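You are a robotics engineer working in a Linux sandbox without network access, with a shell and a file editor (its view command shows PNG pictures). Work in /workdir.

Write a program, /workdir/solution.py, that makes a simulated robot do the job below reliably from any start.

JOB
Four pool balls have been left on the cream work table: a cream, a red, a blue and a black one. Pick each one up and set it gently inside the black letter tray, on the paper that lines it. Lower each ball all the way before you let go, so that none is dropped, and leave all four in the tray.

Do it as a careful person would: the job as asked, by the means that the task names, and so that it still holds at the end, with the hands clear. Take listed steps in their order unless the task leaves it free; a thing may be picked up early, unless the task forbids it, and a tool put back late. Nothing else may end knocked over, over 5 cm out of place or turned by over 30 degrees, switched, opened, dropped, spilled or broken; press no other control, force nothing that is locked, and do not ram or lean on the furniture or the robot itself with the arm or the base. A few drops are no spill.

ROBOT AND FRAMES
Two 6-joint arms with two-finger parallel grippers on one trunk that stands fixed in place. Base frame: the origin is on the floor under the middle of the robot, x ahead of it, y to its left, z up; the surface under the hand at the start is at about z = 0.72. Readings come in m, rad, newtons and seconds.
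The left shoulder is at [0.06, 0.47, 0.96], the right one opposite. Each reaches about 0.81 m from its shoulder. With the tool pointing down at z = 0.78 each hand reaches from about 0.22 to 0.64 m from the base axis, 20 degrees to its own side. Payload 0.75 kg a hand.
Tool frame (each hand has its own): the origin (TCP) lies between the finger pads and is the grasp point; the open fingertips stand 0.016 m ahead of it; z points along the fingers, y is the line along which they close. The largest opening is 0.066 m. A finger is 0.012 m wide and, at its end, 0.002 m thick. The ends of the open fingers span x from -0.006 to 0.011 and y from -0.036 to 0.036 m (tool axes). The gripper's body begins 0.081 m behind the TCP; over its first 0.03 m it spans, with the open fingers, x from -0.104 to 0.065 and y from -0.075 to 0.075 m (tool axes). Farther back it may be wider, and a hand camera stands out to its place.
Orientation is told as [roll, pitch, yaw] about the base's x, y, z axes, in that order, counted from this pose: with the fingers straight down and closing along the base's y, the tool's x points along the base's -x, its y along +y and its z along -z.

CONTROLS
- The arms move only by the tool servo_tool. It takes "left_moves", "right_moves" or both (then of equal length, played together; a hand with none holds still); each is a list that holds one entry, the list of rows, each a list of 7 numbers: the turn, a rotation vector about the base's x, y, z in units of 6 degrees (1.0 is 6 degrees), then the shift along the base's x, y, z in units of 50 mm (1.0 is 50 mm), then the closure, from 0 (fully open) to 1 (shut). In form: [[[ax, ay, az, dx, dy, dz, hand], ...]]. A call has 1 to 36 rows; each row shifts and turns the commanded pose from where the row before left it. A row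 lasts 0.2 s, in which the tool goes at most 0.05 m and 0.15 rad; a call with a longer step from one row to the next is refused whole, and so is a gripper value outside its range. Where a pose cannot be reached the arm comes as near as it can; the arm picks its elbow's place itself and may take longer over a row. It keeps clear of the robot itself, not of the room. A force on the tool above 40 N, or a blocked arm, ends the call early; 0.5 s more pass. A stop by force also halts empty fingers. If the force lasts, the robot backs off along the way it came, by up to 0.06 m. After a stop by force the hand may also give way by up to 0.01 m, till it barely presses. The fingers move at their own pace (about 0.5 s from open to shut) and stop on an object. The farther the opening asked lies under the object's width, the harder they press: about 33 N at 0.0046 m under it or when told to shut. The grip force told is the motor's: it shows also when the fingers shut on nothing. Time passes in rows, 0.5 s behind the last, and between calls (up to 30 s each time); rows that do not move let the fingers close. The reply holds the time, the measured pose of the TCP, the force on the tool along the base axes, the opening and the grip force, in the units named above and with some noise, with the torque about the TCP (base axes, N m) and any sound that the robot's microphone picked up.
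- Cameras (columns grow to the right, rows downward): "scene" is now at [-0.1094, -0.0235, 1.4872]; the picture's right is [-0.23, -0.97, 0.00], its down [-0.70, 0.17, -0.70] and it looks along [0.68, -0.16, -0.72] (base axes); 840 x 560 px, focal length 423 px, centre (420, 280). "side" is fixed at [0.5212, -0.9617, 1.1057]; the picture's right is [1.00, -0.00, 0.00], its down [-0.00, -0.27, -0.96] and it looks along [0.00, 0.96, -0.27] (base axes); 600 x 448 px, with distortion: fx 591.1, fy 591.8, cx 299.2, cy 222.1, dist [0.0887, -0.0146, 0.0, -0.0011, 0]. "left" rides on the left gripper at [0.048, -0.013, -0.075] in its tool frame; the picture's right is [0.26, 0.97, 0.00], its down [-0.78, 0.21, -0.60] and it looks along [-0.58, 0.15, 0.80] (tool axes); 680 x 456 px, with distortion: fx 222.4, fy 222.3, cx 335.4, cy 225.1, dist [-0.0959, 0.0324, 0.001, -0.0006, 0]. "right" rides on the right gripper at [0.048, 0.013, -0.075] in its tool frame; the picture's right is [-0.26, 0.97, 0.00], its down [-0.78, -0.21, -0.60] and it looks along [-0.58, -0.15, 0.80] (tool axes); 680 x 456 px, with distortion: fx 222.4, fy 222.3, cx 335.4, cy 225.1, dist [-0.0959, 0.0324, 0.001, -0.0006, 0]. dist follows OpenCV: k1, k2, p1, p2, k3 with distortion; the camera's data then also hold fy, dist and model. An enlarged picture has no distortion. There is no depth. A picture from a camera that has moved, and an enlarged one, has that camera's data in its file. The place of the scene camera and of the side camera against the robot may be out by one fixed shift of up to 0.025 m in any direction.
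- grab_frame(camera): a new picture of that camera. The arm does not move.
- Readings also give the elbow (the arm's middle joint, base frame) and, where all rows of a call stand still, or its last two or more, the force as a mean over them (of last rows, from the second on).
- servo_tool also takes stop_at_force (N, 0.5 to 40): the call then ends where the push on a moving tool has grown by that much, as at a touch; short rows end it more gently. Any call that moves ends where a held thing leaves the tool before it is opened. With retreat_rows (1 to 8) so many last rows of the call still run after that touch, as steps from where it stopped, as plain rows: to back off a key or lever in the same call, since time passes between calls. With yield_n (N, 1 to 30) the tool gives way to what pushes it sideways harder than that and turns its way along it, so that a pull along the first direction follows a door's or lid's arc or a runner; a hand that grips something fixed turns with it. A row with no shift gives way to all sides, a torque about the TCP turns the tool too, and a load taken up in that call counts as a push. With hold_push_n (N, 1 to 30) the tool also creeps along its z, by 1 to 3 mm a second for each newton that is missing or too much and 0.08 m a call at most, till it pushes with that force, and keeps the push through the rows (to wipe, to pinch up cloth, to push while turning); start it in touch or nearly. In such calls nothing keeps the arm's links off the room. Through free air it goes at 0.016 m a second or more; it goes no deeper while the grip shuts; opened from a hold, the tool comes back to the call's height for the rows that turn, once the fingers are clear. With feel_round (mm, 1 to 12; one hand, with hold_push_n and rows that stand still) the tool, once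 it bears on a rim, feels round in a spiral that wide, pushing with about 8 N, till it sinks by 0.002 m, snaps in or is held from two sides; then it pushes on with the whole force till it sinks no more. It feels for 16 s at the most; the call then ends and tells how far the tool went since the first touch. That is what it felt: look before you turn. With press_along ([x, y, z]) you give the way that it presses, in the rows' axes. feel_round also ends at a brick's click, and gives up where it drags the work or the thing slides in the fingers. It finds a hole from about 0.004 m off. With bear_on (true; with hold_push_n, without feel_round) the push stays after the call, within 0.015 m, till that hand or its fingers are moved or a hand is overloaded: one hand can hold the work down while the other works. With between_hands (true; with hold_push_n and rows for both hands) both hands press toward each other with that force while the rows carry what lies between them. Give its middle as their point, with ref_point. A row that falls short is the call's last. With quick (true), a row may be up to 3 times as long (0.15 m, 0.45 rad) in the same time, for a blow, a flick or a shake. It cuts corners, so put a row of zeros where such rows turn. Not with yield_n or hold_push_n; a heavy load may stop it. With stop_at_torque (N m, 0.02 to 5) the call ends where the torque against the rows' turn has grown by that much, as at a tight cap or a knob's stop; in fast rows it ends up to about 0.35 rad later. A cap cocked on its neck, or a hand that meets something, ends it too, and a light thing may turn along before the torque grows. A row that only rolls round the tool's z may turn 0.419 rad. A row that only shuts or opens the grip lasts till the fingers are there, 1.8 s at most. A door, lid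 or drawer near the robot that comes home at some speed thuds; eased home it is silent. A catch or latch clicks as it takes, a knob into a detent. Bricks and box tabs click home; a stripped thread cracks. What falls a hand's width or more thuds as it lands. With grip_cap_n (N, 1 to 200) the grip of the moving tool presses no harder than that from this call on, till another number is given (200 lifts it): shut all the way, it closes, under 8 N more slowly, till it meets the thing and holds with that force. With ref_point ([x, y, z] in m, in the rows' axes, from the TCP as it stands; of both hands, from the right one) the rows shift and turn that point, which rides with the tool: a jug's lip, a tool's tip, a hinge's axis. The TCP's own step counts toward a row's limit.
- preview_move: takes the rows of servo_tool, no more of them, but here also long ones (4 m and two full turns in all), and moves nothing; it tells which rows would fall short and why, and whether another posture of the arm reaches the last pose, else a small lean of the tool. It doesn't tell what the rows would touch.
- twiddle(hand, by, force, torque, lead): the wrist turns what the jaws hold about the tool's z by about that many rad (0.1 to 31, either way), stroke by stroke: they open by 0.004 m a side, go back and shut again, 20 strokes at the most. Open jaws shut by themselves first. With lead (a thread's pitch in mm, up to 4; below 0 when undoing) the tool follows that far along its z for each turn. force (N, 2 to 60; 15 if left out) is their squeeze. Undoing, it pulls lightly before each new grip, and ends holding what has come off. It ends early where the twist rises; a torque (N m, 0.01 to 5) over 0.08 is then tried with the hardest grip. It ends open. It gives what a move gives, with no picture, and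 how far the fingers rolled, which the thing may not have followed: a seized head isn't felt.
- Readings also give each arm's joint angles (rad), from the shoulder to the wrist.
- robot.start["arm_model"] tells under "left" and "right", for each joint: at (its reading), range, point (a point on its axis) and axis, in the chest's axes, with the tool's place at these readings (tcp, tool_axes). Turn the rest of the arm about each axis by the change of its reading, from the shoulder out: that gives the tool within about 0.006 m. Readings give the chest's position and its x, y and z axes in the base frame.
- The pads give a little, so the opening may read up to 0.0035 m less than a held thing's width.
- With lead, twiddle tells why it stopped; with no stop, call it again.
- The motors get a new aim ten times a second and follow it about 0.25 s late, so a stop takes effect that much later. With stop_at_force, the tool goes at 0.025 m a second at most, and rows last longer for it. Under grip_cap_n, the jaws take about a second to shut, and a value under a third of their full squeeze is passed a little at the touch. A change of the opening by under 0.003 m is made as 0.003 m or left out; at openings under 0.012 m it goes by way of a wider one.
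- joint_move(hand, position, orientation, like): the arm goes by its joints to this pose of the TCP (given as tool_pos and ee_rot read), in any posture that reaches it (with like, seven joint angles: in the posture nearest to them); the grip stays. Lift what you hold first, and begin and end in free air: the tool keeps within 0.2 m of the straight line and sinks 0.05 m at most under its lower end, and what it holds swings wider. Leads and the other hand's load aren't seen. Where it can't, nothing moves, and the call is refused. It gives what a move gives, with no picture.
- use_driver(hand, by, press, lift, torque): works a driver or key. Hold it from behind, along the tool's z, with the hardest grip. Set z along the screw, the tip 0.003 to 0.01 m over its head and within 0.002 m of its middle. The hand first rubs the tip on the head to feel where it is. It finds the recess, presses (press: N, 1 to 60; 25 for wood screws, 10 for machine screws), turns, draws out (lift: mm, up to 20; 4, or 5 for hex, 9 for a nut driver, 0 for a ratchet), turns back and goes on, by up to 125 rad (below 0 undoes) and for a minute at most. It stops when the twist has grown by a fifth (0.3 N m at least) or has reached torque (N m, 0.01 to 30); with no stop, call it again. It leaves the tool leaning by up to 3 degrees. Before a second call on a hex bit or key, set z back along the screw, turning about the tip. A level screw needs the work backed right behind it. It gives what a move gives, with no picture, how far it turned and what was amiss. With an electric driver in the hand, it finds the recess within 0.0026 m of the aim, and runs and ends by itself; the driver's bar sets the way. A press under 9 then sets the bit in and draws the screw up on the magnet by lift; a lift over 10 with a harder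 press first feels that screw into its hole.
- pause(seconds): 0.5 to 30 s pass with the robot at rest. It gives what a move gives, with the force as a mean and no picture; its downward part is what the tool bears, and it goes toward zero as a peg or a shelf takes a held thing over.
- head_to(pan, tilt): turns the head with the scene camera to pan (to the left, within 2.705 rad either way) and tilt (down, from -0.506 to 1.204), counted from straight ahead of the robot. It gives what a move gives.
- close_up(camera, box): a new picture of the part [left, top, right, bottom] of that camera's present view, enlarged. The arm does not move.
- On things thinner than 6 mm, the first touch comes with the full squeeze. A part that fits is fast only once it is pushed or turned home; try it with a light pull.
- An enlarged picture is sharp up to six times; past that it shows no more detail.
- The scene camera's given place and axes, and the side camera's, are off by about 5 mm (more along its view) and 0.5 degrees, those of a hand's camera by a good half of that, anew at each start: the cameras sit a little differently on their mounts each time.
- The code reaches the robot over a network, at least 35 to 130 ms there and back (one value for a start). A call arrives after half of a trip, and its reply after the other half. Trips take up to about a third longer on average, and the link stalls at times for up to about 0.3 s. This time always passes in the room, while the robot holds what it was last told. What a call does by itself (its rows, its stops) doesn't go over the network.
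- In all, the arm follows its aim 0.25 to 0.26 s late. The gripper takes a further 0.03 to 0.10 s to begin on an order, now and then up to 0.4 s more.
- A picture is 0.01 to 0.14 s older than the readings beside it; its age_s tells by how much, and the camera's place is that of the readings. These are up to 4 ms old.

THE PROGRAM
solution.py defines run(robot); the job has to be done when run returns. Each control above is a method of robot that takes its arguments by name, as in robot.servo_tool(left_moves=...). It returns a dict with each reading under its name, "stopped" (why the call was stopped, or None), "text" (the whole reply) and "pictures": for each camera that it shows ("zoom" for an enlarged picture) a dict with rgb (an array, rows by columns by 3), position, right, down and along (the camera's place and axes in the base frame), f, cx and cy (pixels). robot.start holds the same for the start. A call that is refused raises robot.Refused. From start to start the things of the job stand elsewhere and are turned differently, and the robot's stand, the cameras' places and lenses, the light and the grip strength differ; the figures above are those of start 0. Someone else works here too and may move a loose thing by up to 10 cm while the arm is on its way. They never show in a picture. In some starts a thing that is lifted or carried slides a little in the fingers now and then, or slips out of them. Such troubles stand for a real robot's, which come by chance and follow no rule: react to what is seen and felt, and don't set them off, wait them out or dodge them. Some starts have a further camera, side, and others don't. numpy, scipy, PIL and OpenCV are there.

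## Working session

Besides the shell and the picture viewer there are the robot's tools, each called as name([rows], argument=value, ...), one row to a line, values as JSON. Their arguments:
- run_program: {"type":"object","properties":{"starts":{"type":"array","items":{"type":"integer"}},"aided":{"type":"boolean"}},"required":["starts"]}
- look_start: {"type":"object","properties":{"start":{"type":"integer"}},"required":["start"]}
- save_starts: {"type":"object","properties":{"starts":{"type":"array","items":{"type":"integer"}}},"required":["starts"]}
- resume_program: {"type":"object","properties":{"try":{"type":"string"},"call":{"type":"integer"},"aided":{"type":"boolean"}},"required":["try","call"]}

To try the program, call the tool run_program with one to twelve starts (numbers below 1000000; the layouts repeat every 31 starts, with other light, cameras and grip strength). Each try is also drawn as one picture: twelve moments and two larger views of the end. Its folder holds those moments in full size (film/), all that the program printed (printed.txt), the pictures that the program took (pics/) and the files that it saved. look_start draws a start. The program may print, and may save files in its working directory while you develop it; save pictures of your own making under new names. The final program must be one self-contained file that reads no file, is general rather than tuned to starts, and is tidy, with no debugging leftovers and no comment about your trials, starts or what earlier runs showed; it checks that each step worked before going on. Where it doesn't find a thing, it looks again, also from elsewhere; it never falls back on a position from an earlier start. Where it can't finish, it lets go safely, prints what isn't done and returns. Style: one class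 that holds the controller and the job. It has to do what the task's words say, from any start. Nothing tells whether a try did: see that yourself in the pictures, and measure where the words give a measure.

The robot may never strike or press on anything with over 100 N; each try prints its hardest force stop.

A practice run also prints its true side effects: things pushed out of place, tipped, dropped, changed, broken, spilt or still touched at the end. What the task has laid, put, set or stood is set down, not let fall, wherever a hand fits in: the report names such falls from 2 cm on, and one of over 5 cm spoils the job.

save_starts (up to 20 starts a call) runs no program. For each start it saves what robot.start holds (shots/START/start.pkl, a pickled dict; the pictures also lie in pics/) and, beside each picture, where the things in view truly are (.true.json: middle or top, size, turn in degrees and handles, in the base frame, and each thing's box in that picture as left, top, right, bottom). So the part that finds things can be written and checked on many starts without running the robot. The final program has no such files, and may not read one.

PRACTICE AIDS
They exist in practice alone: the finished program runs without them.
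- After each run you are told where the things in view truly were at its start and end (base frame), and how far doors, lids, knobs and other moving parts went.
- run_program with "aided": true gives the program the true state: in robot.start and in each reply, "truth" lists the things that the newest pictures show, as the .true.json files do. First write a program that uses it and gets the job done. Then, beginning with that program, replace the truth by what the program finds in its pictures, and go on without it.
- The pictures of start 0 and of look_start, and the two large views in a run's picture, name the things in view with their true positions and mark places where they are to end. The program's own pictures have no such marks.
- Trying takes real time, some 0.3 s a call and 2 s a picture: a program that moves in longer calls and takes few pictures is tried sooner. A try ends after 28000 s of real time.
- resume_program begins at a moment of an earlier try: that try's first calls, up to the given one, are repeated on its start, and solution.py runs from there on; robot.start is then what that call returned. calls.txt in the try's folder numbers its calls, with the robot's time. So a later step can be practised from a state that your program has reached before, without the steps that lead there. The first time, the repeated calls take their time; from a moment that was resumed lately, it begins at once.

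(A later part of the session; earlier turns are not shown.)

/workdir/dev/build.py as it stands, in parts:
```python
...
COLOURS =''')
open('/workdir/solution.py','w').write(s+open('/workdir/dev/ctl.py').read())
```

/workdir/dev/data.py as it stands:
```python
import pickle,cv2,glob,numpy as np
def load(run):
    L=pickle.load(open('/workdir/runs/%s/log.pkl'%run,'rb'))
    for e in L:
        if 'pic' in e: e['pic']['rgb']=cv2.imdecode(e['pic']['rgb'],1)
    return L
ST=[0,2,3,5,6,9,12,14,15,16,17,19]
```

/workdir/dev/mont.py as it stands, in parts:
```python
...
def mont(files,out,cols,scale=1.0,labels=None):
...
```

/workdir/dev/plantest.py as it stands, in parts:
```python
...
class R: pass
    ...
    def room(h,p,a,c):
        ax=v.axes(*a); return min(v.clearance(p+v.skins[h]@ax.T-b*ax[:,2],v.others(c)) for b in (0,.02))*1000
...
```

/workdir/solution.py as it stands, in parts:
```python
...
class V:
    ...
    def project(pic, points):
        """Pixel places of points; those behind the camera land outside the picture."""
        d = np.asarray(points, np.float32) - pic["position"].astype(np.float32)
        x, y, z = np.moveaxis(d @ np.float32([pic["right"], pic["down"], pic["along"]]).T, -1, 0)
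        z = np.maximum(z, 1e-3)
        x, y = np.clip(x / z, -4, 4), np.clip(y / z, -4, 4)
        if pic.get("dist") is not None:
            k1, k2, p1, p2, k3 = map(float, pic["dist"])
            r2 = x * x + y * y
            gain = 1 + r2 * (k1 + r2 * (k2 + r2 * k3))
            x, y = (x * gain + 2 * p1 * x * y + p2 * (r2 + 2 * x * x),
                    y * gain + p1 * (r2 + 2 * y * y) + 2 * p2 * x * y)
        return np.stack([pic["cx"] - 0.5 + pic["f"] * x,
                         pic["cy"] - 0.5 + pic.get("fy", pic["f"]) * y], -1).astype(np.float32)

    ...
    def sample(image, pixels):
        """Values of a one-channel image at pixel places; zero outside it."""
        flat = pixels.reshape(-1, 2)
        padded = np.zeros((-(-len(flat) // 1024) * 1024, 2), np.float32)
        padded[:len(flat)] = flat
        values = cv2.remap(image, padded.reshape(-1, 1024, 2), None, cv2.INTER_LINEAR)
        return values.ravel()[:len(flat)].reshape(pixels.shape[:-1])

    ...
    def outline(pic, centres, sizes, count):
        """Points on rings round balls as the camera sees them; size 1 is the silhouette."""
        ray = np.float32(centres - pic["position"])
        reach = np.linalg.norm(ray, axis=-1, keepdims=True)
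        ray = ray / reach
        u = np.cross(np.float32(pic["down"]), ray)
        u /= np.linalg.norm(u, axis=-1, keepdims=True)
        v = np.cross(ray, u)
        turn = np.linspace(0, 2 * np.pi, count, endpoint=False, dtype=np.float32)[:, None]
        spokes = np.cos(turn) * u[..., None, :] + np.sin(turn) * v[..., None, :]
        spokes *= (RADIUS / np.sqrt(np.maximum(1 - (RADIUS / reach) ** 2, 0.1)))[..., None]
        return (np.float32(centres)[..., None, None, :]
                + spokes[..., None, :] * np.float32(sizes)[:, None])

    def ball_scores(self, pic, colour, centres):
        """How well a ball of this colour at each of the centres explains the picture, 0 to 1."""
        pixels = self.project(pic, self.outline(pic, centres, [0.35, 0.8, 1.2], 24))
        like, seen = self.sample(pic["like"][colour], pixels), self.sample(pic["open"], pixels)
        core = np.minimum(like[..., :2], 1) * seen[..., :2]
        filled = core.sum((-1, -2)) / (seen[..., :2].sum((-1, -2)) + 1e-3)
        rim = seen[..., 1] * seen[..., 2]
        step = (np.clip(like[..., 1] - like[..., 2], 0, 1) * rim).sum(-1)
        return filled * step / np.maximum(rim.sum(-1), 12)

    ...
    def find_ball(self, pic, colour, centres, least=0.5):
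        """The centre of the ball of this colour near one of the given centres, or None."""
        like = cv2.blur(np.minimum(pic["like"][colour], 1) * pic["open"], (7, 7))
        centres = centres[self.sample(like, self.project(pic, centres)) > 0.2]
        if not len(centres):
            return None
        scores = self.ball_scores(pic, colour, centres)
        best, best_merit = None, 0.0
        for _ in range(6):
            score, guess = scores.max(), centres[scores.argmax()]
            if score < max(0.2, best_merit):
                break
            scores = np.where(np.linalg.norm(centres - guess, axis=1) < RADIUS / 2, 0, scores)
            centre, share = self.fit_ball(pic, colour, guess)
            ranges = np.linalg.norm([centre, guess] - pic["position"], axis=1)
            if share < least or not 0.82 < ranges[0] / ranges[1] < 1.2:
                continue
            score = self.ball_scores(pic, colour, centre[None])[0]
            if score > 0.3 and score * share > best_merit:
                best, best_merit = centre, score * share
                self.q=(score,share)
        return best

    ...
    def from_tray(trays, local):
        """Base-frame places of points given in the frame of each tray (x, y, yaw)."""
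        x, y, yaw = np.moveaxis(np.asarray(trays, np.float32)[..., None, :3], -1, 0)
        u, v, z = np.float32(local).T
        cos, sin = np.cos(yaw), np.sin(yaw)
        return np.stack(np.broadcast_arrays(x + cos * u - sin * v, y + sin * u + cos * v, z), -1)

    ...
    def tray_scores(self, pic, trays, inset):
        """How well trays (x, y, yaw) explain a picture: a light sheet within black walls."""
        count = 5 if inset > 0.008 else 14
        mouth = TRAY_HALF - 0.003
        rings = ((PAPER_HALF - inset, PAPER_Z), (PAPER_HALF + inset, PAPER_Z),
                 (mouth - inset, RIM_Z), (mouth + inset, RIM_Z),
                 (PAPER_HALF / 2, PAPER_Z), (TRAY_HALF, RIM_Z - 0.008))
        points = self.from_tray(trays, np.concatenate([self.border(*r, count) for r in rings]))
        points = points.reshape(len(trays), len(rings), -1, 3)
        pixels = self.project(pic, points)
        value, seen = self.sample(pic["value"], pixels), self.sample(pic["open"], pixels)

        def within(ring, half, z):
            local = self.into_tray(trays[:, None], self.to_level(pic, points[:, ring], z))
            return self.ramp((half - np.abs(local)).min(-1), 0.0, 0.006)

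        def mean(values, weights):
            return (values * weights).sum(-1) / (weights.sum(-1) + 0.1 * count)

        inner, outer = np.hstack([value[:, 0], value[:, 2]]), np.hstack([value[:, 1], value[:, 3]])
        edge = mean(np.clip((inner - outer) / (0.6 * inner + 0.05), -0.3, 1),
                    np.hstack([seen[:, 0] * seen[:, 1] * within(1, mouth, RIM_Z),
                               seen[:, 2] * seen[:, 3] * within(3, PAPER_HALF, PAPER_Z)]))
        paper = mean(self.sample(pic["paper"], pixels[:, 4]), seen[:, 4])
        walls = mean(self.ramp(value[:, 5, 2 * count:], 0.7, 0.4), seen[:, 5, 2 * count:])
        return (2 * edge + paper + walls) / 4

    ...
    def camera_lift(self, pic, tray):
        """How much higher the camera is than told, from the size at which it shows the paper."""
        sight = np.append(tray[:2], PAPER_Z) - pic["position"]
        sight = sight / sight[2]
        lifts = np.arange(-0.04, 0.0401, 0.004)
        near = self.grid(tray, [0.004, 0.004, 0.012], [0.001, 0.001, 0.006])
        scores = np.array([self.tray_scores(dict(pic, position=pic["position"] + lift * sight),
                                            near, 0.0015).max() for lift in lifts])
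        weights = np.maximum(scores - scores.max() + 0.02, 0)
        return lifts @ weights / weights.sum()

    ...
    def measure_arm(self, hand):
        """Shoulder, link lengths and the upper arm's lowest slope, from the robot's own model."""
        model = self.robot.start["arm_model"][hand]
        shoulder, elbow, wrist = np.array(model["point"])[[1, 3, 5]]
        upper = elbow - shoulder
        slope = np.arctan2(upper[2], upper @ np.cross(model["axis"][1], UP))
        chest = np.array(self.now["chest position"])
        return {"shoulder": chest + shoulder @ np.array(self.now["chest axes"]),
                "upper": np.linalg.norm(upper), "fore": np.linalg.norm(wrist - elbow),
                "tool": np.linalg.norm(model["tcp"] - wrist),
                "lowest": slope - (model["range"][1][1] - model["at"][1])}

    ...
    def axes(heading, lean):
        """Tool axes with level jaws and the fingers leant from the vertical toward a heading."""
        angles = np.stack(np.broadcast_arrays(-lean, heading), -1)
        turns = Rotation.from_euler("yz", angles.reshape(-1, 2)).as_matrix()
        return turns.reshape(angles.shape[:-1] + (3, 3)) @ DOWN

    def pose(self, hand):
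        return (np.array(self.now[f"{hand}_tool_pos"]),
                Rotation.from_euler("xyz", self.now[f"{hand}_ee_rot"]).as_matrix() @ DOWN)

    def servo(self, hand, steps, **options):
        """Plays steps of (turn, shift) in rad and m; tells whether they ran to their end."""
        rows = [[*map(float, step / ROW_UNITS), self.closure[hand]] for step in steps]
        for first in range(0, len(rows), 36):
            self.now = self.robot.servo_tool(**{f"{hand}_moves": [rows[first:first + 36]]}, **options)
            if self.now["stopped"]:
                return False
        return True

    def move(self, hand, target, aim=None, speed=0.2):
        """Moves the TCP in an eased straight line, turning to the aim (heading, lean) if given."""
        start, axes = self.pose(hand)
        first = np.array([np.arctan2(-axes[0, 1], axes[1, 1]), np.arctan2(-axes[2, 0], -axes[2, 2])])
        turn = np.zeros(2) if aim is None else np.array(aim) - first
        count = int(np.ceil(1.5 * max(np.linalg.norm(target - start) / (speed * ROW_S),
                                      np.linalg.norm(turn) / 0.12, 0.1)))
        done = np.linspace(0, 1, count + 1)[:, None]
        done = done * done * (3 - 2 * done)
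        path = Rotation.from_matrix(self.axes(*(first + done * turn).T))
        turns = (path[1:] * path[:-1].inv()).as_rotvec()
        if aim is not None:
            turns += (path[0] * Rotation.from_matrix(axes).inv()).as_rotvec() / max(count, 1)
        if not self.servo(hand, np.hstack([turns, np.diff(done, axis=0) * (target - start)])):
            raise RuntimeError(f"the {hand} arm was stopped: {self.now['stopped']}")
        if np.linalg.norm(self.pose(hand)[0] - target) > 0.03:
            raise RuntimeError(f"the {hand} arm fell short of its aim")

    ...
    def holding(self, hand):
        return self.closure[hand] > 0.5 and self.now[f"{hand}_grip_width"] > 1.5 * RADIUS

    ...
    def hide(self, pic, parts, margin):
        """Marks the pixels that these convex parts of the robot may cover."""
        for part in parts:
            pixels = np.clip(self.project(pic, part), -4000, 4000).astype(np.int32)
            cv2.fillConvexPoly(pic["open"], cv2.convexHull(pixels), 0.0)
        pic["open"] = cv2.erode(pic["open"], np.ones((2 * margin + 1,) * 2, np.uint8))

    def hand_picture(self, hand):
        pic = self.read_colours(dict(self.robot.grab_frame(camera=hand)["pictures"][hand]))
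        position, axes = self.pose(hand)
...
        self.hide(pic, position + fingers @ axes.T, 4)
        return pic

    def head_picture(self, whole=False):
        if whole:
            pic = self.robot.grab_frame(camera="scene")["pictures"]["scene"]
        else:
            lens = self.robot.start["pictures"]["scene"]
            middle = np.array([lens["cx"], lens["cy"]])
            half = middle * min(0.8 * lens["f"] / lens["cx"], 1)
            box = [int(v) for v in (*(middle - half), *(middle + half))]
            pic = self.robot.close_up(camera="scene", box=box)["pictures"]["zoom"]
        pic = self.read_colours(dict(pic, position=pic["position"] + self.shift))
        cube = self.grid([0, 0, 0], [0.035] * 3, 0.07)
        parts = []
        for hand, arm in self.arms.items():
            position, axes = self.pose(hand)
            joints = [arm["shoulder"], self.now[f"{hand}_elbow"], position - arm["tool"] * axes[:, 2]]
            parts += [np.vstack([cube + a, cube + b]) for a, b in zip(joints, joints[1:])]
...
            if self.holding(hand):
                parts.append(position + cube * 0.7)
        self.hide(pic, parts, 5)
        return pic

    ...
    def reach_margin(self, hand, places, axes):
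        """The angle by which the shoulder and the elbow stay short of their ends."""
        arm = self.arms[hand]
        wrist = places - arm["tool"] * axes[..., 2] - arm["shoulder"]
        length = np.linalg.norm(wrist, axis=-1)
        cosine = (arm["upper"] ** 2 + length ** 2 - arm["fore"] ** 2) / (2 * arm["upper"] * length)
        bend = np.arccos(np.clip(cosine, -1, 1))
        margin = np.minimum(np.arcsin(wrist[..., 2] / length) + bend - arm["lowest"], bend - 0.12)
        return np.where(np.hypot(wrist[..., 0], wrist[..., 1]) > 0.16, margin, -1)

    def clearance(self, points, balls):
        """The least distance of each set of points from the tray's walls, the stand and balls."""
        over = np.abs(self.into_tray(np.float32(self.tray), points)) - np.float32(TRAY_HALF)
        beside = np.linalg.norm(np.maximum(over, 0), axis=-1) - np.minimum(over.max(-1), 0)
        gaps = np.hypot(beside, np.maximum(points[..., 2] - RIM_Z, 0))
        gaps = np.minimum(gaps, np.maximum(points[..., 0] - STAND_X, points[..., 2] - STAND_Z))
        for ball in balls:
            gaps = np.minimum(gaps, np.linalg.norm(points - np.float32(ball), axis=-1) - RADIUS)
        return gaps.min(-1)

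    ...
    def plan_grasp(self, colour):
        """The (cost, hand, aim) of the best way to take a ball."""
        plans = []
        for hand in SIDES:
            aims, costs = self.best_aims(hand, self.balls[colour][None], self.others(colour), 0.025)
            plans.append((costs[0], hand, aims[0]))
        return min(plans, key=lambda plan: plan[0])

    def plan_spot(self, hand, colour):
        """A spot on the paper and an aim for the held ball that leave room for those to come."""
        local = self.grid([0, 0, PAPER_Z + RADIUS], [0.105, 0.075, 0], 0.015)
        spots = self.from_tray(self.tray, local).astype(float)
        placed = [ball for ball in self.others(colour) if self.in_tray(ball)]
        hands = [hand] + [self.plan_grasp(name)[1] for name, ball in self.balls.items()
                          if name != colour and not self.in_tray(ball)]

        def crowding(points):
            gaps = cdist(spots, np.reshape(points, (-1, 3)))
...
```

run_program(starts=[1], aided=true)

```text
start 1: the program crashed; ended at 111 s after 105 calls; force stops 0; side effects: none; picture: runs/004_start1/film.png
truly, at the start (base frame, m): cue ball middle [0.381, 0.377, 0.749], turned 97.0 degrees; letter tray middle [0.488, 0.004, 0.752], turned -77.0 degrees; pool ball middle [0.54, 0.235, 0.749], turned -123.0 degrees; pool ball middle [0.384, -0.208, 0.749], turned -84.0 degrees; pool ball middle [0.473, -0.236, 0.749], turned -17.0 degrees; loose sheet middle [0.488, 0.004, 0.724], its own corners [[0.328, 0.078, 0.724], [0.376, -0.132, 0.724], [0.648, -0.07, 0.724], [0.6, 0.14, 0.724]], 100% lying open
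truly, at the end (base frame, m): cue ball middle [0.501, 0.066, 0.753], turned 50.0 degrees; letter tray middle [0.488, 0.004, 0.752], turned -77.0 degrees; pool ball middle [0.384, 0.042, 0.753], turned -169.0 degrees; pool ball middle [0.384, -0.208, 0.749], turned -84.0 degrees; pool ball middle [0.473, -0.236, 0.749], turned -17.0 degrees; loose sheet middle [0.488, 0.004, 0.724], its own corners [[0.328, 0.078, 0.724], [0.376, -0.132, 0.724], [0.648, -0.07, 0.724], [0.6, 0.14, 0.724]], 100% lying open
truly, parts that move: binder back cover turns from 97 (shut) to 0 (open) degrees: 0 at the start, 0 to 0 on the way, 0 at the end; binder ring half turns from 0 (shut) to 20 (open) degrees: -0 at the start, -0 to -0 on the way, -0 at the end
870 0.822 0.749] [0.523 0.625]
88 blue [0.385 -0.209 0.749] [0.860 1.000]
88 black [0.473 -0.237 0.749] [0.592 0.931]
88   sight red tool [1.944 0.168 -1.414] at [396.4 44.4 871.1] [0.866 0.556]
94    down 0 [388.2 42.6 765.6] [3.5 -3.8 3.2] [-0.003 -0.059 -1.260] 0.053 None
94   sight red tool [2.4 0.587 -0.589] at [388.0 45.1 766.0] [0.862 0.431]
95    down 1 [387.7 42.7 763.6] [4.5 -4.4 3.5] [-0.003 -0.059 -1.260] 0.053 None
96    down 2 [387.5 43.4 761.1] [0.900 -0.400 3.6] [-0.005 -0.058 -1.260] 0.053 None
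97    down 3 [387.3 43.4 758.5] [1.100 -1.100 3.5] [-0.005 -0.056 -1.260] 0.053 None
97   sight red tool [2.4 0.635 -1.403] at [387.2 45.9 759.8] [0.862 0.389]
98    down 4 [387.2 43.5 756.4] [0.400 -0.400 2.9] [-0.005 -0.056 -1.260] 0.053 None
98    down 5 [386.3 44.1 754.1] [-3.0 4.4 3.2] [-0.008 -0.053 -1.258] 0.053 None
99    down 6 [386.3 44.2 751.7] [-2.6 4.4 3.3] [-0.008 -0.053 -1.258] 0.053 None
99   sight red none
100    down 7 [386.4 44.2 749.5] [-3.8 5.2 4.4] [-0.008 -0.053 -1.258] 0.053 None
101    down 8 [386.4 44.1 747.7] [-3.5 4.3 4.2] [-0.008 -0.053 -1.258] 0.053 None
102    down 9 [386.6 43.7 747.3] [-4.8 6.3 4.7] [-0.005 -0.054 -1.258] 0.053 None
102   sight red none
103    down 10 [386.8 42.8 747.3] [-4.3 5.8 6.2] [-0.005 -0.059 -1.258] 0.053 None
104    down 11 [387.1 42.3 747.2] [-4.1 5.8 9.1] [-0.005 -0.063 -1.259] 0.053 None
105    down 12 [387.4 41.6 747.1] [-8.4 10.9 11.0] [-0.003 -0.065 -1.258] 0.053 None
105   sight red tool [-1.104 1.715 1.158] at [389.4 41.0 746.0] [0.891 0.500]
107    open [387.6 41.5 747.2] [-1.700 2.3 -1.200] 0.061
107   sight red tool [-1.237 0.957 1.212] at [388.9 40.5 746.1] [0.888 0.569]
109   sight red tool [-0.965 0.873 0.929] at [389.0 40.5 746.0] [0.890 0.514]
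Traceback (most recent call last):
  File "solution.py", line 602, in run
    V(robot).work()
    ~~~~~~~~~~~~~^^
  File "solution.py", line 589, in work
    self.place(hand,colour)
    ~~~~~~~~~~^^^^^^^^^^^^^
  File "solution.py", line 573, in place
    self.move(hand, self.pose(hand)[0]-along*0.04, speed=0.04)
    ~~~~~~~~~^^^^^^^^^^^^^^^^^^^^^^^^^^^^^^^^^^^^^^^^^^^^^^^^^
  File "solution.py", line 331, in move
    raise RuntimeError(f"the {hand} arm fell short of its aim")
RuntimeError: the left arm fell short of its aim
```

```bash
cd /workdir/runs/004_start1; grep -v -E '^[0-9]+ (cream|red|blue|black|tray) ' printed.txt | head -62 | cut -c1-150; tail -3 calls.txt | cut -c1-600
```

```text
8 PICK cream left [-15.4 0.000] 0.000
12   sight cream tool [-7.3 -1.296 115.6] at [381.3 382.0 743.5] [0.998 0.958]
14   sight cream tool [5.6 -1.282 72.5] at [381.6 380.3 743.1] [1.000 0.958]
16   sight cream tool [1.800 -1.617 38.4] at [382.1 378.9 743.8] [0.989 0.861]
17   sight cream tool [-0.114 0.090 37.7] at [382.3 379.0 743.4] [0.994 0.958]
18   sight cream tool [-0.416 0.386 19.8] at [382.7 378.6 743.8] [0.981 0.833]
20   sight cream tool [-3.4 -0.846 -3.1] at [383.1 377.4 744.6] [0.894 0.556]
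21   sight cream tool [-0.094 -0.190 -2.2] at [383.2 377.8 744.7] [0.902 0.625]
21 offset [0.005 -0.004 -0.004]
22 grip 0.052 33.2 [0.384 0.377 0.743]
22   sight cream tool [0.879 1.052 -1.808] at [383.5 378.3 744.5] [0.868 0.472]
26   sight cream tool [1.127 0.668 -2.5] at [379.3 379.0 844.0] [0.881 0.583]
26 spot [0.030 0.060 0.754] [0.505 0.066 0.754] [-62.2 5.0] 13.2
33   sight cream tool [0.762 0.902 -2.7] at [507.6 76.5 851.4] [0.689 0.569]
38    down 0 [504.8 65.8 765.5] [0.400 -0.400 3.7] [-0.007 -0.117 -1.087] 0.052 None
38   sight cream tool [0.641 0.255 -1.036] at [504.7 66.6 766.5] [0.831 0.486]
39    down 1 [504.0 66.4 762.3] [-8.4 7.8 3.7] [-0.009 -0.113 -1.087] 0.052 None
40    down 2 [503.8 66.4 760.1] [-7.6 7.5 3.2] [-0.010 -0.112 -1.087] 0.052 None
41    down 3 [504.7 65.6 759.3] [6.0 -4.3 2.7] [-0.007 -0.119 -1.088] 0.052 None
41   sight cream tool [0.225 0.578 -1.721] at [505.0 66.3 761.0] [0.800 0.444]
42    down 4 [504.0 65.9 756.7] [-2.7 2.3 2.6] [-0.009 -0.115 -1.088] 0.052 None
43    down 5 [504.3 65.7 754.6] [-4.1 4.0 4.0] [-0.007 -0.117 -1.087] 0.052 None
44    down 6 [504.5 65.6 753.6] [3.6 -2.9 3.6] [-0.007 -0.118 -1.087] 0.052 None
44   sight cream tool [-1.523 0.932 0.404] at [506.0 64.7 753.4] [0.805 0.444]
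45    down 7 [504.0 65.8 750.7] [0.200 1.100 3.9] [-0.009 -0.117 -1.087] 0.052 None
46    down 8 [503.9 65.7 749.7] [2.7 -1.700 3.1] [-0.007 -0.118 -1.087] 0.052 None
47    down 9 [503.9 65.7 748.1] [1.300 -0.300 4.3] [-0.009 -0.117 -1.087] 0.052 None
47   sight cream tool [-1.704 1.121 0.336] at [505.7 64.7 748.0] [0.767 0.431]
48    down 10 [503.6 65.7 745.7] [1.300 -0.800 3.8] [-0.009 -0.117 -1.085] 0.052 None
49    down 11 [504.0 65.3 745.6] [-2.6 3.2 5.7] [-0.007 -0.118 -1.085] 0.052 None
50    down 12 [504.3 65.0 745.7] [-13.0 12.7 8.4] [-0.007 -0.121 -1.086] 0.052 None
50   sight cream tool [0.702 0.852 -1.814] at [504.6 66.2 747.4] [0.818 0.431]
52    open [504.4 64.9 745.6] [13.4 -12.8 -0.900] 0.060
52   sight cream tool [1.102 0.466 -2.3] at [504.2 66.3 747.7] [0.792 0.486]
54   sight cream tool [0.748 -0.078 -2.5] at [504.0 66.3 747.7] [0.872 0.500]
56   sight cream tool [-8.6 4.4 13.5] at [506.5 64.1 745.0] [0.923 0.625]
59   sight cream tool [7.2 7.9 108.9] at [504.3 70.7 747.3] [0.959 1.000]
64 PICK red left [-26.1 0.000] 0.000
68   sight red tool [0.366 1.343 119.1] at [541.9 240.8 744.1] [0.990 0.972]
71   sight red tool [4.5 0.373 74.1] at [542.0 239.1 744.1] [0.996 0.944]
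73   sight red tool [0.325 -0.595 39.4] at [542.3 237.6 744.2] [0.968 0.944]
74   sight red tool [-1.286 -1.098 17.8] at [542.5 237.0 744.0] [0.898 0.875]
76   sight red tool [-3.7 -1.968 -4.9] at [542.5 235.8 744.8] [0.708 0.708]
77   sight red tool [1.788 -0.587 -2.0] at [542.9 235.9 745.0] [0.876 0.722]
77 offset [0.001 0.002 -0.004]
78 grip 0.053 33.3 [0.545 0.235 0.743]
78   sight red tool [2.4 0.555 -1.654] at [543.4 236.7 744.9] [0.882 0.611]
82   sight red tool [2.2 0.667 -1.799] at [539.4 238.6 830.2] [0.914 0.569]
82 spot [-0.090 0.060 0.754] [0.389 0.043 0.754] [-72.4 0.000] 9.9
88   sight red tool [1.944 0.168 -1.414] at [396.4 44.4 871.1] [0.866 0.556]
94    down 0 [388.2 42.6 765.6] [3.5 -3.8 3.2] [-0.003 -0.059 -1.260] 0.053 None
94   sight red tool [2.4 0.587 -0.589] at [388.0 45.1 766.0] [0.862 0.431]
95    down 1 [387.7 42.7 763.6] [4.5 -4.4 3.5] [-0.003 -0.059 -1.260] 0.053 None
96    down 2 [387.5 43.4 761.1] [0.900 -0.400 3.6] [-0.005 -0.058 -1.260] 0.053 None
97    down 3 [387.3 43.4 758.5] [1.100 -1.100 3.5] [-0.005 -0.056 -1.260] 0.053 None
97   sight red tool [2.4 0.635 -1.403] at [387.2 45.9 759.8] [0.862 0.389]
98    down 4 [387.2 43.5 756.4] [0.400 -0.400 2.9] [-0.005 -0.056 -1.260] 0.053 None
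98    down 5 [386.3 44.1 754.1] [-3.0 4.4 3.2] [-0.008 -0.053 -1.258] 0.053 None
99    down 6 [386.3 44.2 751.7] [-2.6 4.4 3.3] [-0.008 -0.053 -1.258] 0.053 None
99   sight red none
100    down 7 [386.4 44.2 749.5] [-3.8 5.2 4.4] [-0.008 -0.053 -1.258] 0.053 None
101    down 8 [386.4 44.1 747.7] [-3.5 4.3 4.2] [-0.008 -0.053 -1.258] 0.053 None
103 108.8 s servo_tool
104 109.0 s grab_frame
105 111.3 s servo_tool
```

View /workdir/runs/004_start1/film.png

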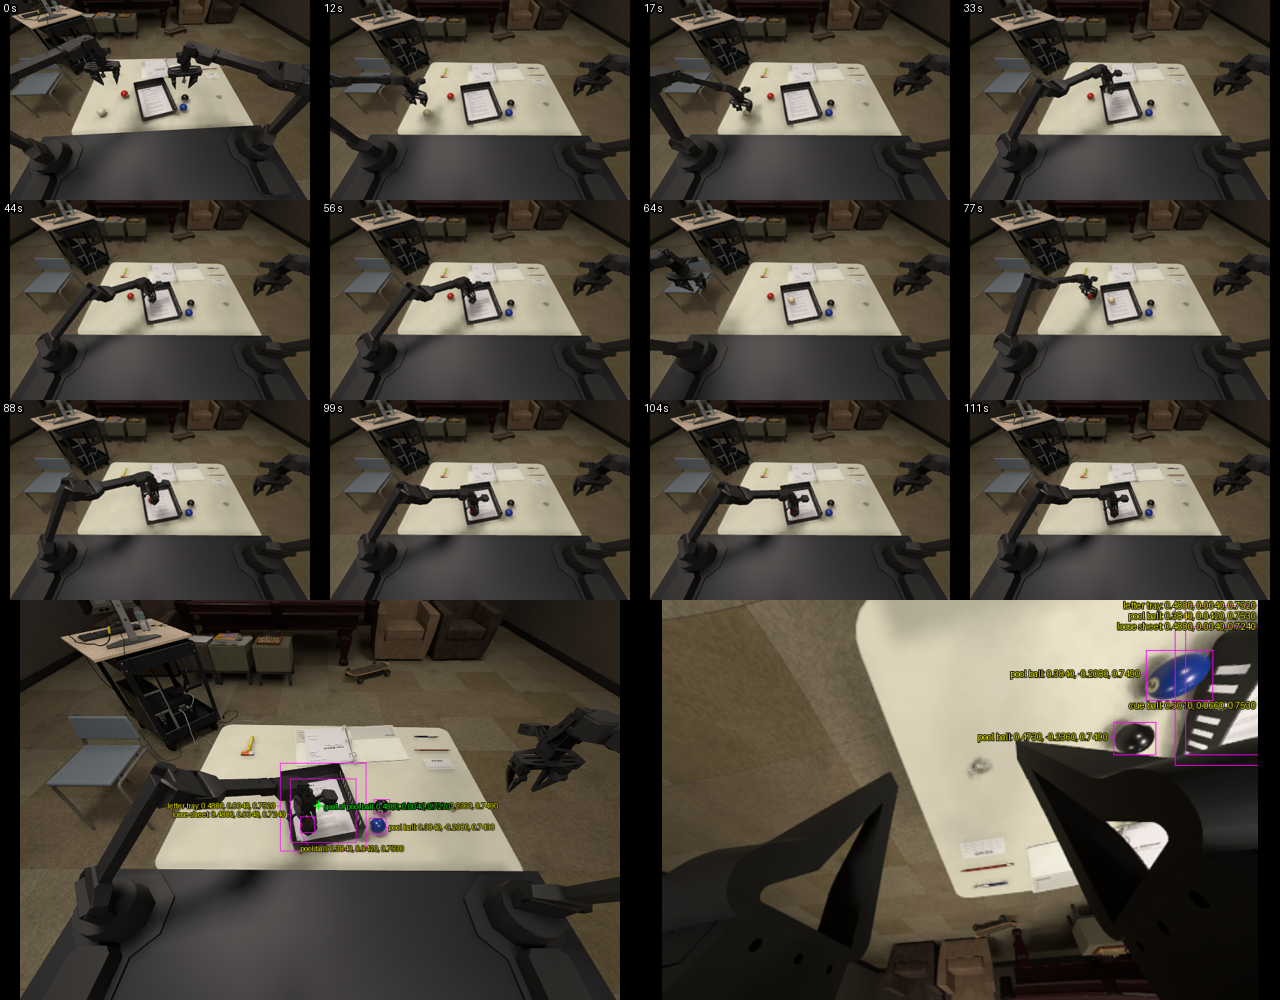

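```bash
cd /workdir/dev; cat > t8.py <<'E'
import sys; sys.path.insert(0,'/workdir')
from data import *; from mont import *
import json
ims=[]
L=load('003_start3'); B=[e for e in L if isinstance(e['tag'],tuple) and 'ball' in e['tag'][0]]
ims.append(B[11]['pic']['rgb'][...,::-1])
fs=sorted(glob.glob('../runs/004_start1/pics/*_left.png'))
for i in (7,8,-5,-4,-1): ims.append(cv2.imread(fs[i]))
mont([(255*(i/255.)**0.7).astype(np.uint8)[20:340,120:560] for i in ims],'m1.png',3,1.1)
E
python3 t8.py
```

```text
(no output)
```

View /workdir/dev/m1.png

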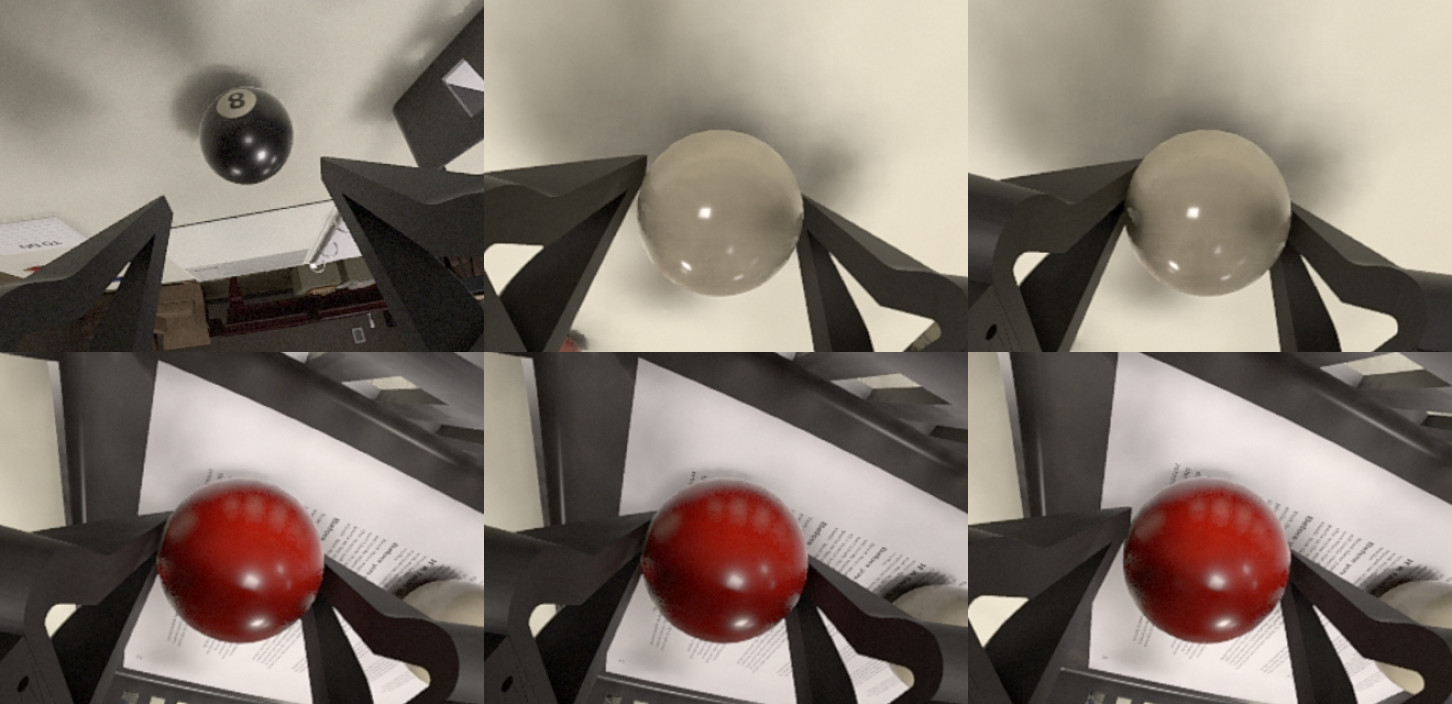

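```bash
cd /workdir; df -h . | tail -1; du -sh runs; python3 -c "
import pickle
print([(s,pickle.load(open('shots/%d/start.pkl'%s,'rb'))[h+'_ee_rot']) for s in range(20) for h in ('left','right') if max(map(abs,pickle.load(open('shots/%d/start.pkl'%s,'rb'))[h+'_ee_rot']))>0.05])"
cat > dev/main.py <<'E'
"""Sets four pool balls gently on the paper in the letter tray.

The head camera finds the tray and the balls. A hand's own camera guides its fingers round a
ball. The ball is then lowered onto a free spot until the arm feels the paper, and let go.
"""
import cv2
import numpy as np
from scipy.spatial.distance import cdist
from scipy.spatial.transform import Rotation

# The things of the job (m).
COLOURS = ("cream", "red", "blue", "black")
RADIUS = 0.0286
TABLE_Z = 0.72
PAPER_Z = TABLE_Z + 0.005
RIM_Z = TABLE_Z + 0.065
TRAY_HALF = np.array([0.1725, 0.1275])
PAPER_HALF = np.array([0.14, 0.108])
GLOSS_PX = 1.2  # a ball's outermost rim mirrors its surroundings, so it looks this much smaller

# The robot. Finger sections and hand boxes are in the left tool's frame.
SIDES = {"left": 1, "right": -1}
UP = np.array([0.0, 0.0, 1.0])
DOWN = np.diag([-1.0, 1.0, -1.0])
OPENING = 0.066
FINGER = np.array([[(x, y, z) for x in xs for y in ys] for z, xs, ys in (
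    (0.016, (-0.006, 0.008), (0.0, 0.003)),
    (-0.046, (-0.028, 0.028), (0.0, 0.028)),
    (-0.081, (-0.020, 0.022), (0.0, 0.028)))])
HAND_BOXES = np.array([[(-0.024, -0.076, -0.108), (0.026, 0.076, -0.081)],
                       [(0.040, -0.026, -0.098), (0.062, 0.000, -0.077)],
                       [(-0.120, -0.026, -0.150), (-0.028, 0.026, -0.103)],
                       [(-0.040, -0.030, -0.220), (0.030, 0.030, -0.105)]])
STAND_X, STAND_Z = 0.18, 0.84
ROW_S = 0.2
ROW_UNITS = np.array([np.radians(6)] * 3 + [0.05] * 3)
MOST_LAG = np.array([0.015, 0.015, 0.025])

# The way of working.
PARK = np.array([0.34, 0.54, 1.0])
HEAD_TILT = 0.87
TRAVEL_Z = 0.87
CARRY_Z = 0.85
GRASP = np.array([0.001, 0.0, -0.001])
ROOM = 0.025
UNREACHABLE = 100


class BallsIntoTray:
    """The controller and the job. A step that fails raises RuntimeError and is tried anew."""

    def __init__(self, robot):
        self.robot = robot
        self.now = robot.start
        self.closure = {hand: 0.0 for hand in SIDES}
        self.command = {hand: self.pose(hand) for hand in SIDES}
        self.arms = {hand: self.measure_arm(hand) for hand in SIDES}
        self.skins = {hand: self.skin(self.hand_parts(hand, OPENING)) for hand in SIDES}
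        self.head_shift = np.zeros(3)
        self.aligned = False
        self.tray = None
        self.balls = {}
        self.lowered = set()
        self.failures = dict.fromkeys(COLOURS, 0)

    # ------------------------------------------------------------------ geometry

    @staticmethod
    def grid(middle, half, step):
        steps = np.broadcast_to(step, len(middle))
        ticks = [m + np.arange(-h, h + 1e-9, s) for m, h, s in zip(middle, half, steps)]
        return np.stack(np.meshgrid(*ticks, indexing="ij"), -1).reshape(-1, len(middle))

    @staticmethod
    def ramp(value, low, high):
        return np.clip((value - low) / (high - low), 0, 1).astype(np.float32)

    @staticmethod
    def border(half, z, count):
        """Points along the two short and then the two long sides of a level rectangle."""
        run = np.linspace(-0.9, 0.9, count)
        ends = [(s * half[0], t * half[1], z) for s in (-1, 1) for t in run]
        return np.array(ends + [(t * half[0], s * half[1], z) for s in (-1, 1) for t in run])

    @staticmethod
    def from_tray(trays, local):
        """Base-frame places of points given in the frame of each tray (x, y, yaw)."""
        x, y, yaw = np.moveaxis(np.asarray(trays, np.float32)[..., None, :], -1, 0)
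        u, v, z = np.float32(local).T
        cos, sin = np.cos(yaw), np.sin(yaw)
        return np.stack(np.broadcast_arrays(x + cos * u - sin * v, y + sin * u + cos * v, z), -1)

    @staticmethod
    def into_tray(trays, points):
        """The places (along, across) of base-frame points in a tray's frame."""
        x, y, yaw = np.moveaxis(np.asarray(trays), -1, 0)
        dx, dy = points[..., 0] - x, points[..., 1] - y
        cos, sin = np.cos(yaw), np.sin(yaw)
        return np.stack([cos * dx + sin * dy, cos * dy - sin * dx], -1)

    def in_tray(self, ball):
        return bool(np.all(np.abs(self.into_tray(self.tray, ball)) < TRAY_HALF))

    def on_paper(self, ball):
        return bool(np.all(np.abs(self.into_tray(self.tray, ball)) < PAPER_HALF - 0.006))

    @staticmethod
    def tool_axes(heading, lean):
        """Tool axes with level jaws and the fingers leant from the vertical toward a heading."""
        angles = np.stack(np.broadcast_arrays(-lean, heading), -1)
        turns = Rotation.from_euler("yz", angles.reshape(-1, 2)).as_matrix()
        return turns.reshape(angles.shape[:-1] + (3, 3)) @ DOWN

    @staticmethod
    def hand_parts(hand, opening):
        """Convex parts of a hand, fingers first, each as eight corners in the tool frame."""
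        fingers = [(FINGER[k:k + 2].reshape(-1, 3) + [0, opening / 2, 0]) * [1, side, 1]
                   for side in (1, -1) for k in (0, 1)]
        boxes = [[(x, y, z) for z in box[:, 2] for x in box[:, 0] for y in box[:, 1]]
                 for box in HAND_BOXES]
        return np.array(fingers + boxes) * [1, SIDES[hand], 1]

    @staticmethod
    def skin(parts):
        """Points along those edges of a hand's parts that can come near the work."""
        edges = [(part[a], part[b]) for part in parts
                 for a in range(8) for b in range(a) if a ^ b in (1, 2, 4)]
        points = [np.linspace(a, b, int(np.linalg.norm(a - b) / 0.015) + 2) for a, b in edges]
        points = np.unique(np.vstack(points).round(3), axis=0)
        return points[points[:, 2] > -0.1].astype(np.float32)

    def measure_arm(self, hand):
        """Shoulder, link lengths and the upper arm's lowest slope, from the robot's own model."""
        model = self.robot.start["arm_model"][hand]
        shoulder, elbow, wrist = np.array(model["point"])[[1, 3, 5]]
        upper = elbow - shoulder
        slope = np.arctan2(upper[2], upper @ np.cross(model["axis"][1], UP))
        return {"shoulder": self.now["chest position"] + shoulder @ self.now["chest axes"],
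                "upper": np.linalg.norm(upper),
                "fore": np.linalg.norm(wrist - elbow),
                "tool": np.linalg.norm(model["tcp"] - wrist),
                "lowest": slope - (model["range"][1][1] - model["at"][1])}

    # ------------------------------------------------------------------ pictures

    @staticmethod
    def project(pic, points):
        """Pixel places of points; those behind the camera land outside the picture."""
        offsets = np.asarray(points, np.float32) - np.float32(pic["position"])
        axes = np.float32([pic["right"], pic["down"], pic["along"]])
        x, y, z = np.moveaxis(offsets @ axes.T, -1, 0)
        z = np.maximum(z, 1e-3)
        x, y = np.clip(x / z, -4, 4), np.clip(y / z, -4, 4)
        if pic.get("dist") is not None:
            k1, k2, p1, p2, k3 = map(float, pic["dist"])
            r2 = x * x + y * y
            gain = 1 + r2 * (k1 + r2 * (k2 + r2 * k3))
            x, y = (x * gain + 2 * p1 * x * y + p2 * (r2 + 2 * x * x),
                    y * gain + p1 * (r2 + 2 * y * y) + 2 * p2 * x * y)
        return np.stack([pic["cx"] - 0.5 + pic["f"] * x,
                         pic["cy"] - 0.5 + pic.get("fy", pic["f"]) * y], -1).astype(np.float32)

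    @staticmethod
    def sample(image, pixels):
        """Values of a one-channel image at pixel places; zero outside it."""
        flat = pixels.reshape(-1, 2)
        padded = np.zeros((-(-len(flat) // 1024) * 1024, 2), np.float32)
        padded[:len(flat)] = flat
        values = cv2.remap(image, padded.reshape(-1, 1024, 2), None, cv2.INTER_LINEAR)
        return values.ravel()[:len(flat)].reshape(pixels.shape[:-1])

    @staticmethod
    def to_level(pic, points, z):
        """Where the camera's rays through the points meet the level z."""
        rays = points - pic["position"]
        return pic["position"] + rays * (z - pic["position"][2]) / rays[..., 2:]

    def read_colours(self, pic):
        """The picture with maps of what each pixel looks like, the lit table taken as white."""
        rgb = cv2.GaussianBlur(pic["rgb"].astype(np.float32), (0, 0), 0.8)
        coarse = rgb[::4, ::4]
        lit = coarse[coarse.min(2) >= np.percentile(coarse.min(2), 80)]
        r, g, b = np.moveaxis(rgb / np.maximum(np.median(lit, 0), 1), -1, 0) + 0.03
        value = np.maximum(np.maximum(r, g), b)
        warm = np.log(r / b)
        red = self.ramp((r - g) / (r + g + 0.06), 0.12, 0.35)
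        blue = self.ramp((b - r) / (b + r + 0.06), 0.12, 0.35)
        light = self.ramp(value, 0.18, 0.32)
        plain = (1 - red) * (1 - blue)
        like = {"cream": np.clip(warm / 0.1, 0, 2.5) * light * plain, "red": red, "blue": blue,
                "black": np.clip(np.log(0.55 / value) / 0.6, 0, 3) * plain}
        edge = {"cream": 3 * np.clip(warm, -0.2, 0.35) * light, "red": r - g, "blue": b - r,
                "black": -np.sqrt(value)}
        paper = self.ramp(value, 0.35, 0.55) * self.ramp(warm, 0.06, -0.04) * plain
        return dict(pic, like=like, edge=edge, value=value, paper=paper, open=np.ones_like(r))

    def hide(self, pic, parts, margin):
        """Marks the pixels that these convex parts of the robot may cover."""
        for part in parts:
            pixels = np.clip(self.project(pic, part), -4000, 4000).astype(np.int32)
            cv2.fillConvexPoly(pic["open"], cv2.convexHull(pixels), 0.0)
        pic["open"] = cv2.erode(pic["open"], np.ones((2 * margin + 1,) * 2, np.uint8))

    def hand_picture(self, hand, hide_fingers=True):
        pic = self.read_colours(self.robot.grab_frame(camera=hand)["pictures"][hand])
        if hide_fingers:
            position, axes = self.pose(hand)
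            fingers = self.hand_parts(hand, self.now[f"{hand}_grip_width"])[:4]
            self.hide(pic, position + fingers @ axes.T, 3)
        return pic

    def head_picture(self):
        """The head camera's view, enlarged to the table, with the arms marked as hiding it."""
        lens = self.robot.start["pictures"]["scene"]
        middle = np.array([lens["cx"], lens["cy"]])
        half = middle * min(0.8 * lens["f"] / lens["cx"], 0.95)
        box = [int(v) for v in (*(middle - half), *(middle + half))]
        pic = self.read_colours(self.robot.close_up(camera="scene", box=box)["pictures"]["zoom"])
        pic["position"] = pic["position"] + self.head_shift
        cube = self.grid([0, 0, 0], [0.035] * 3, 0.07)
        parts = []
        for hand, arm in self.arms.items():
            position, axes = self.pose(hand)
            wrist = position - arm["tool"] * axes[:, 2]
            parts += [np.vstack([cube + self.now[f"{hand}_elbow"], cube + end])
                      for end in (arm["shoulder"], wrist)]
            parts += list(position + self.hand_parts(hand, self.now[f"{hand}_grip_width"]) @ axes.T)
            if self.holding(hand):
                parts.append(position + 0.7 * cube)
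        self.hide(pic, parts, 5)
        return pic

    # ------------------------------------------------------------------ finding balls

    @staticmethod
    def rings(pic, centres, sizes, count):
        """Points on rings round balls as the camera sees them; size 1 is the silhouette."""
        ray = np.float32(centres - pic["position"])
        reach = np.linalg.norm(ray, axis=-1, keepdims=True)
        u = np.cross(np.float32(pic["down"]), ray)
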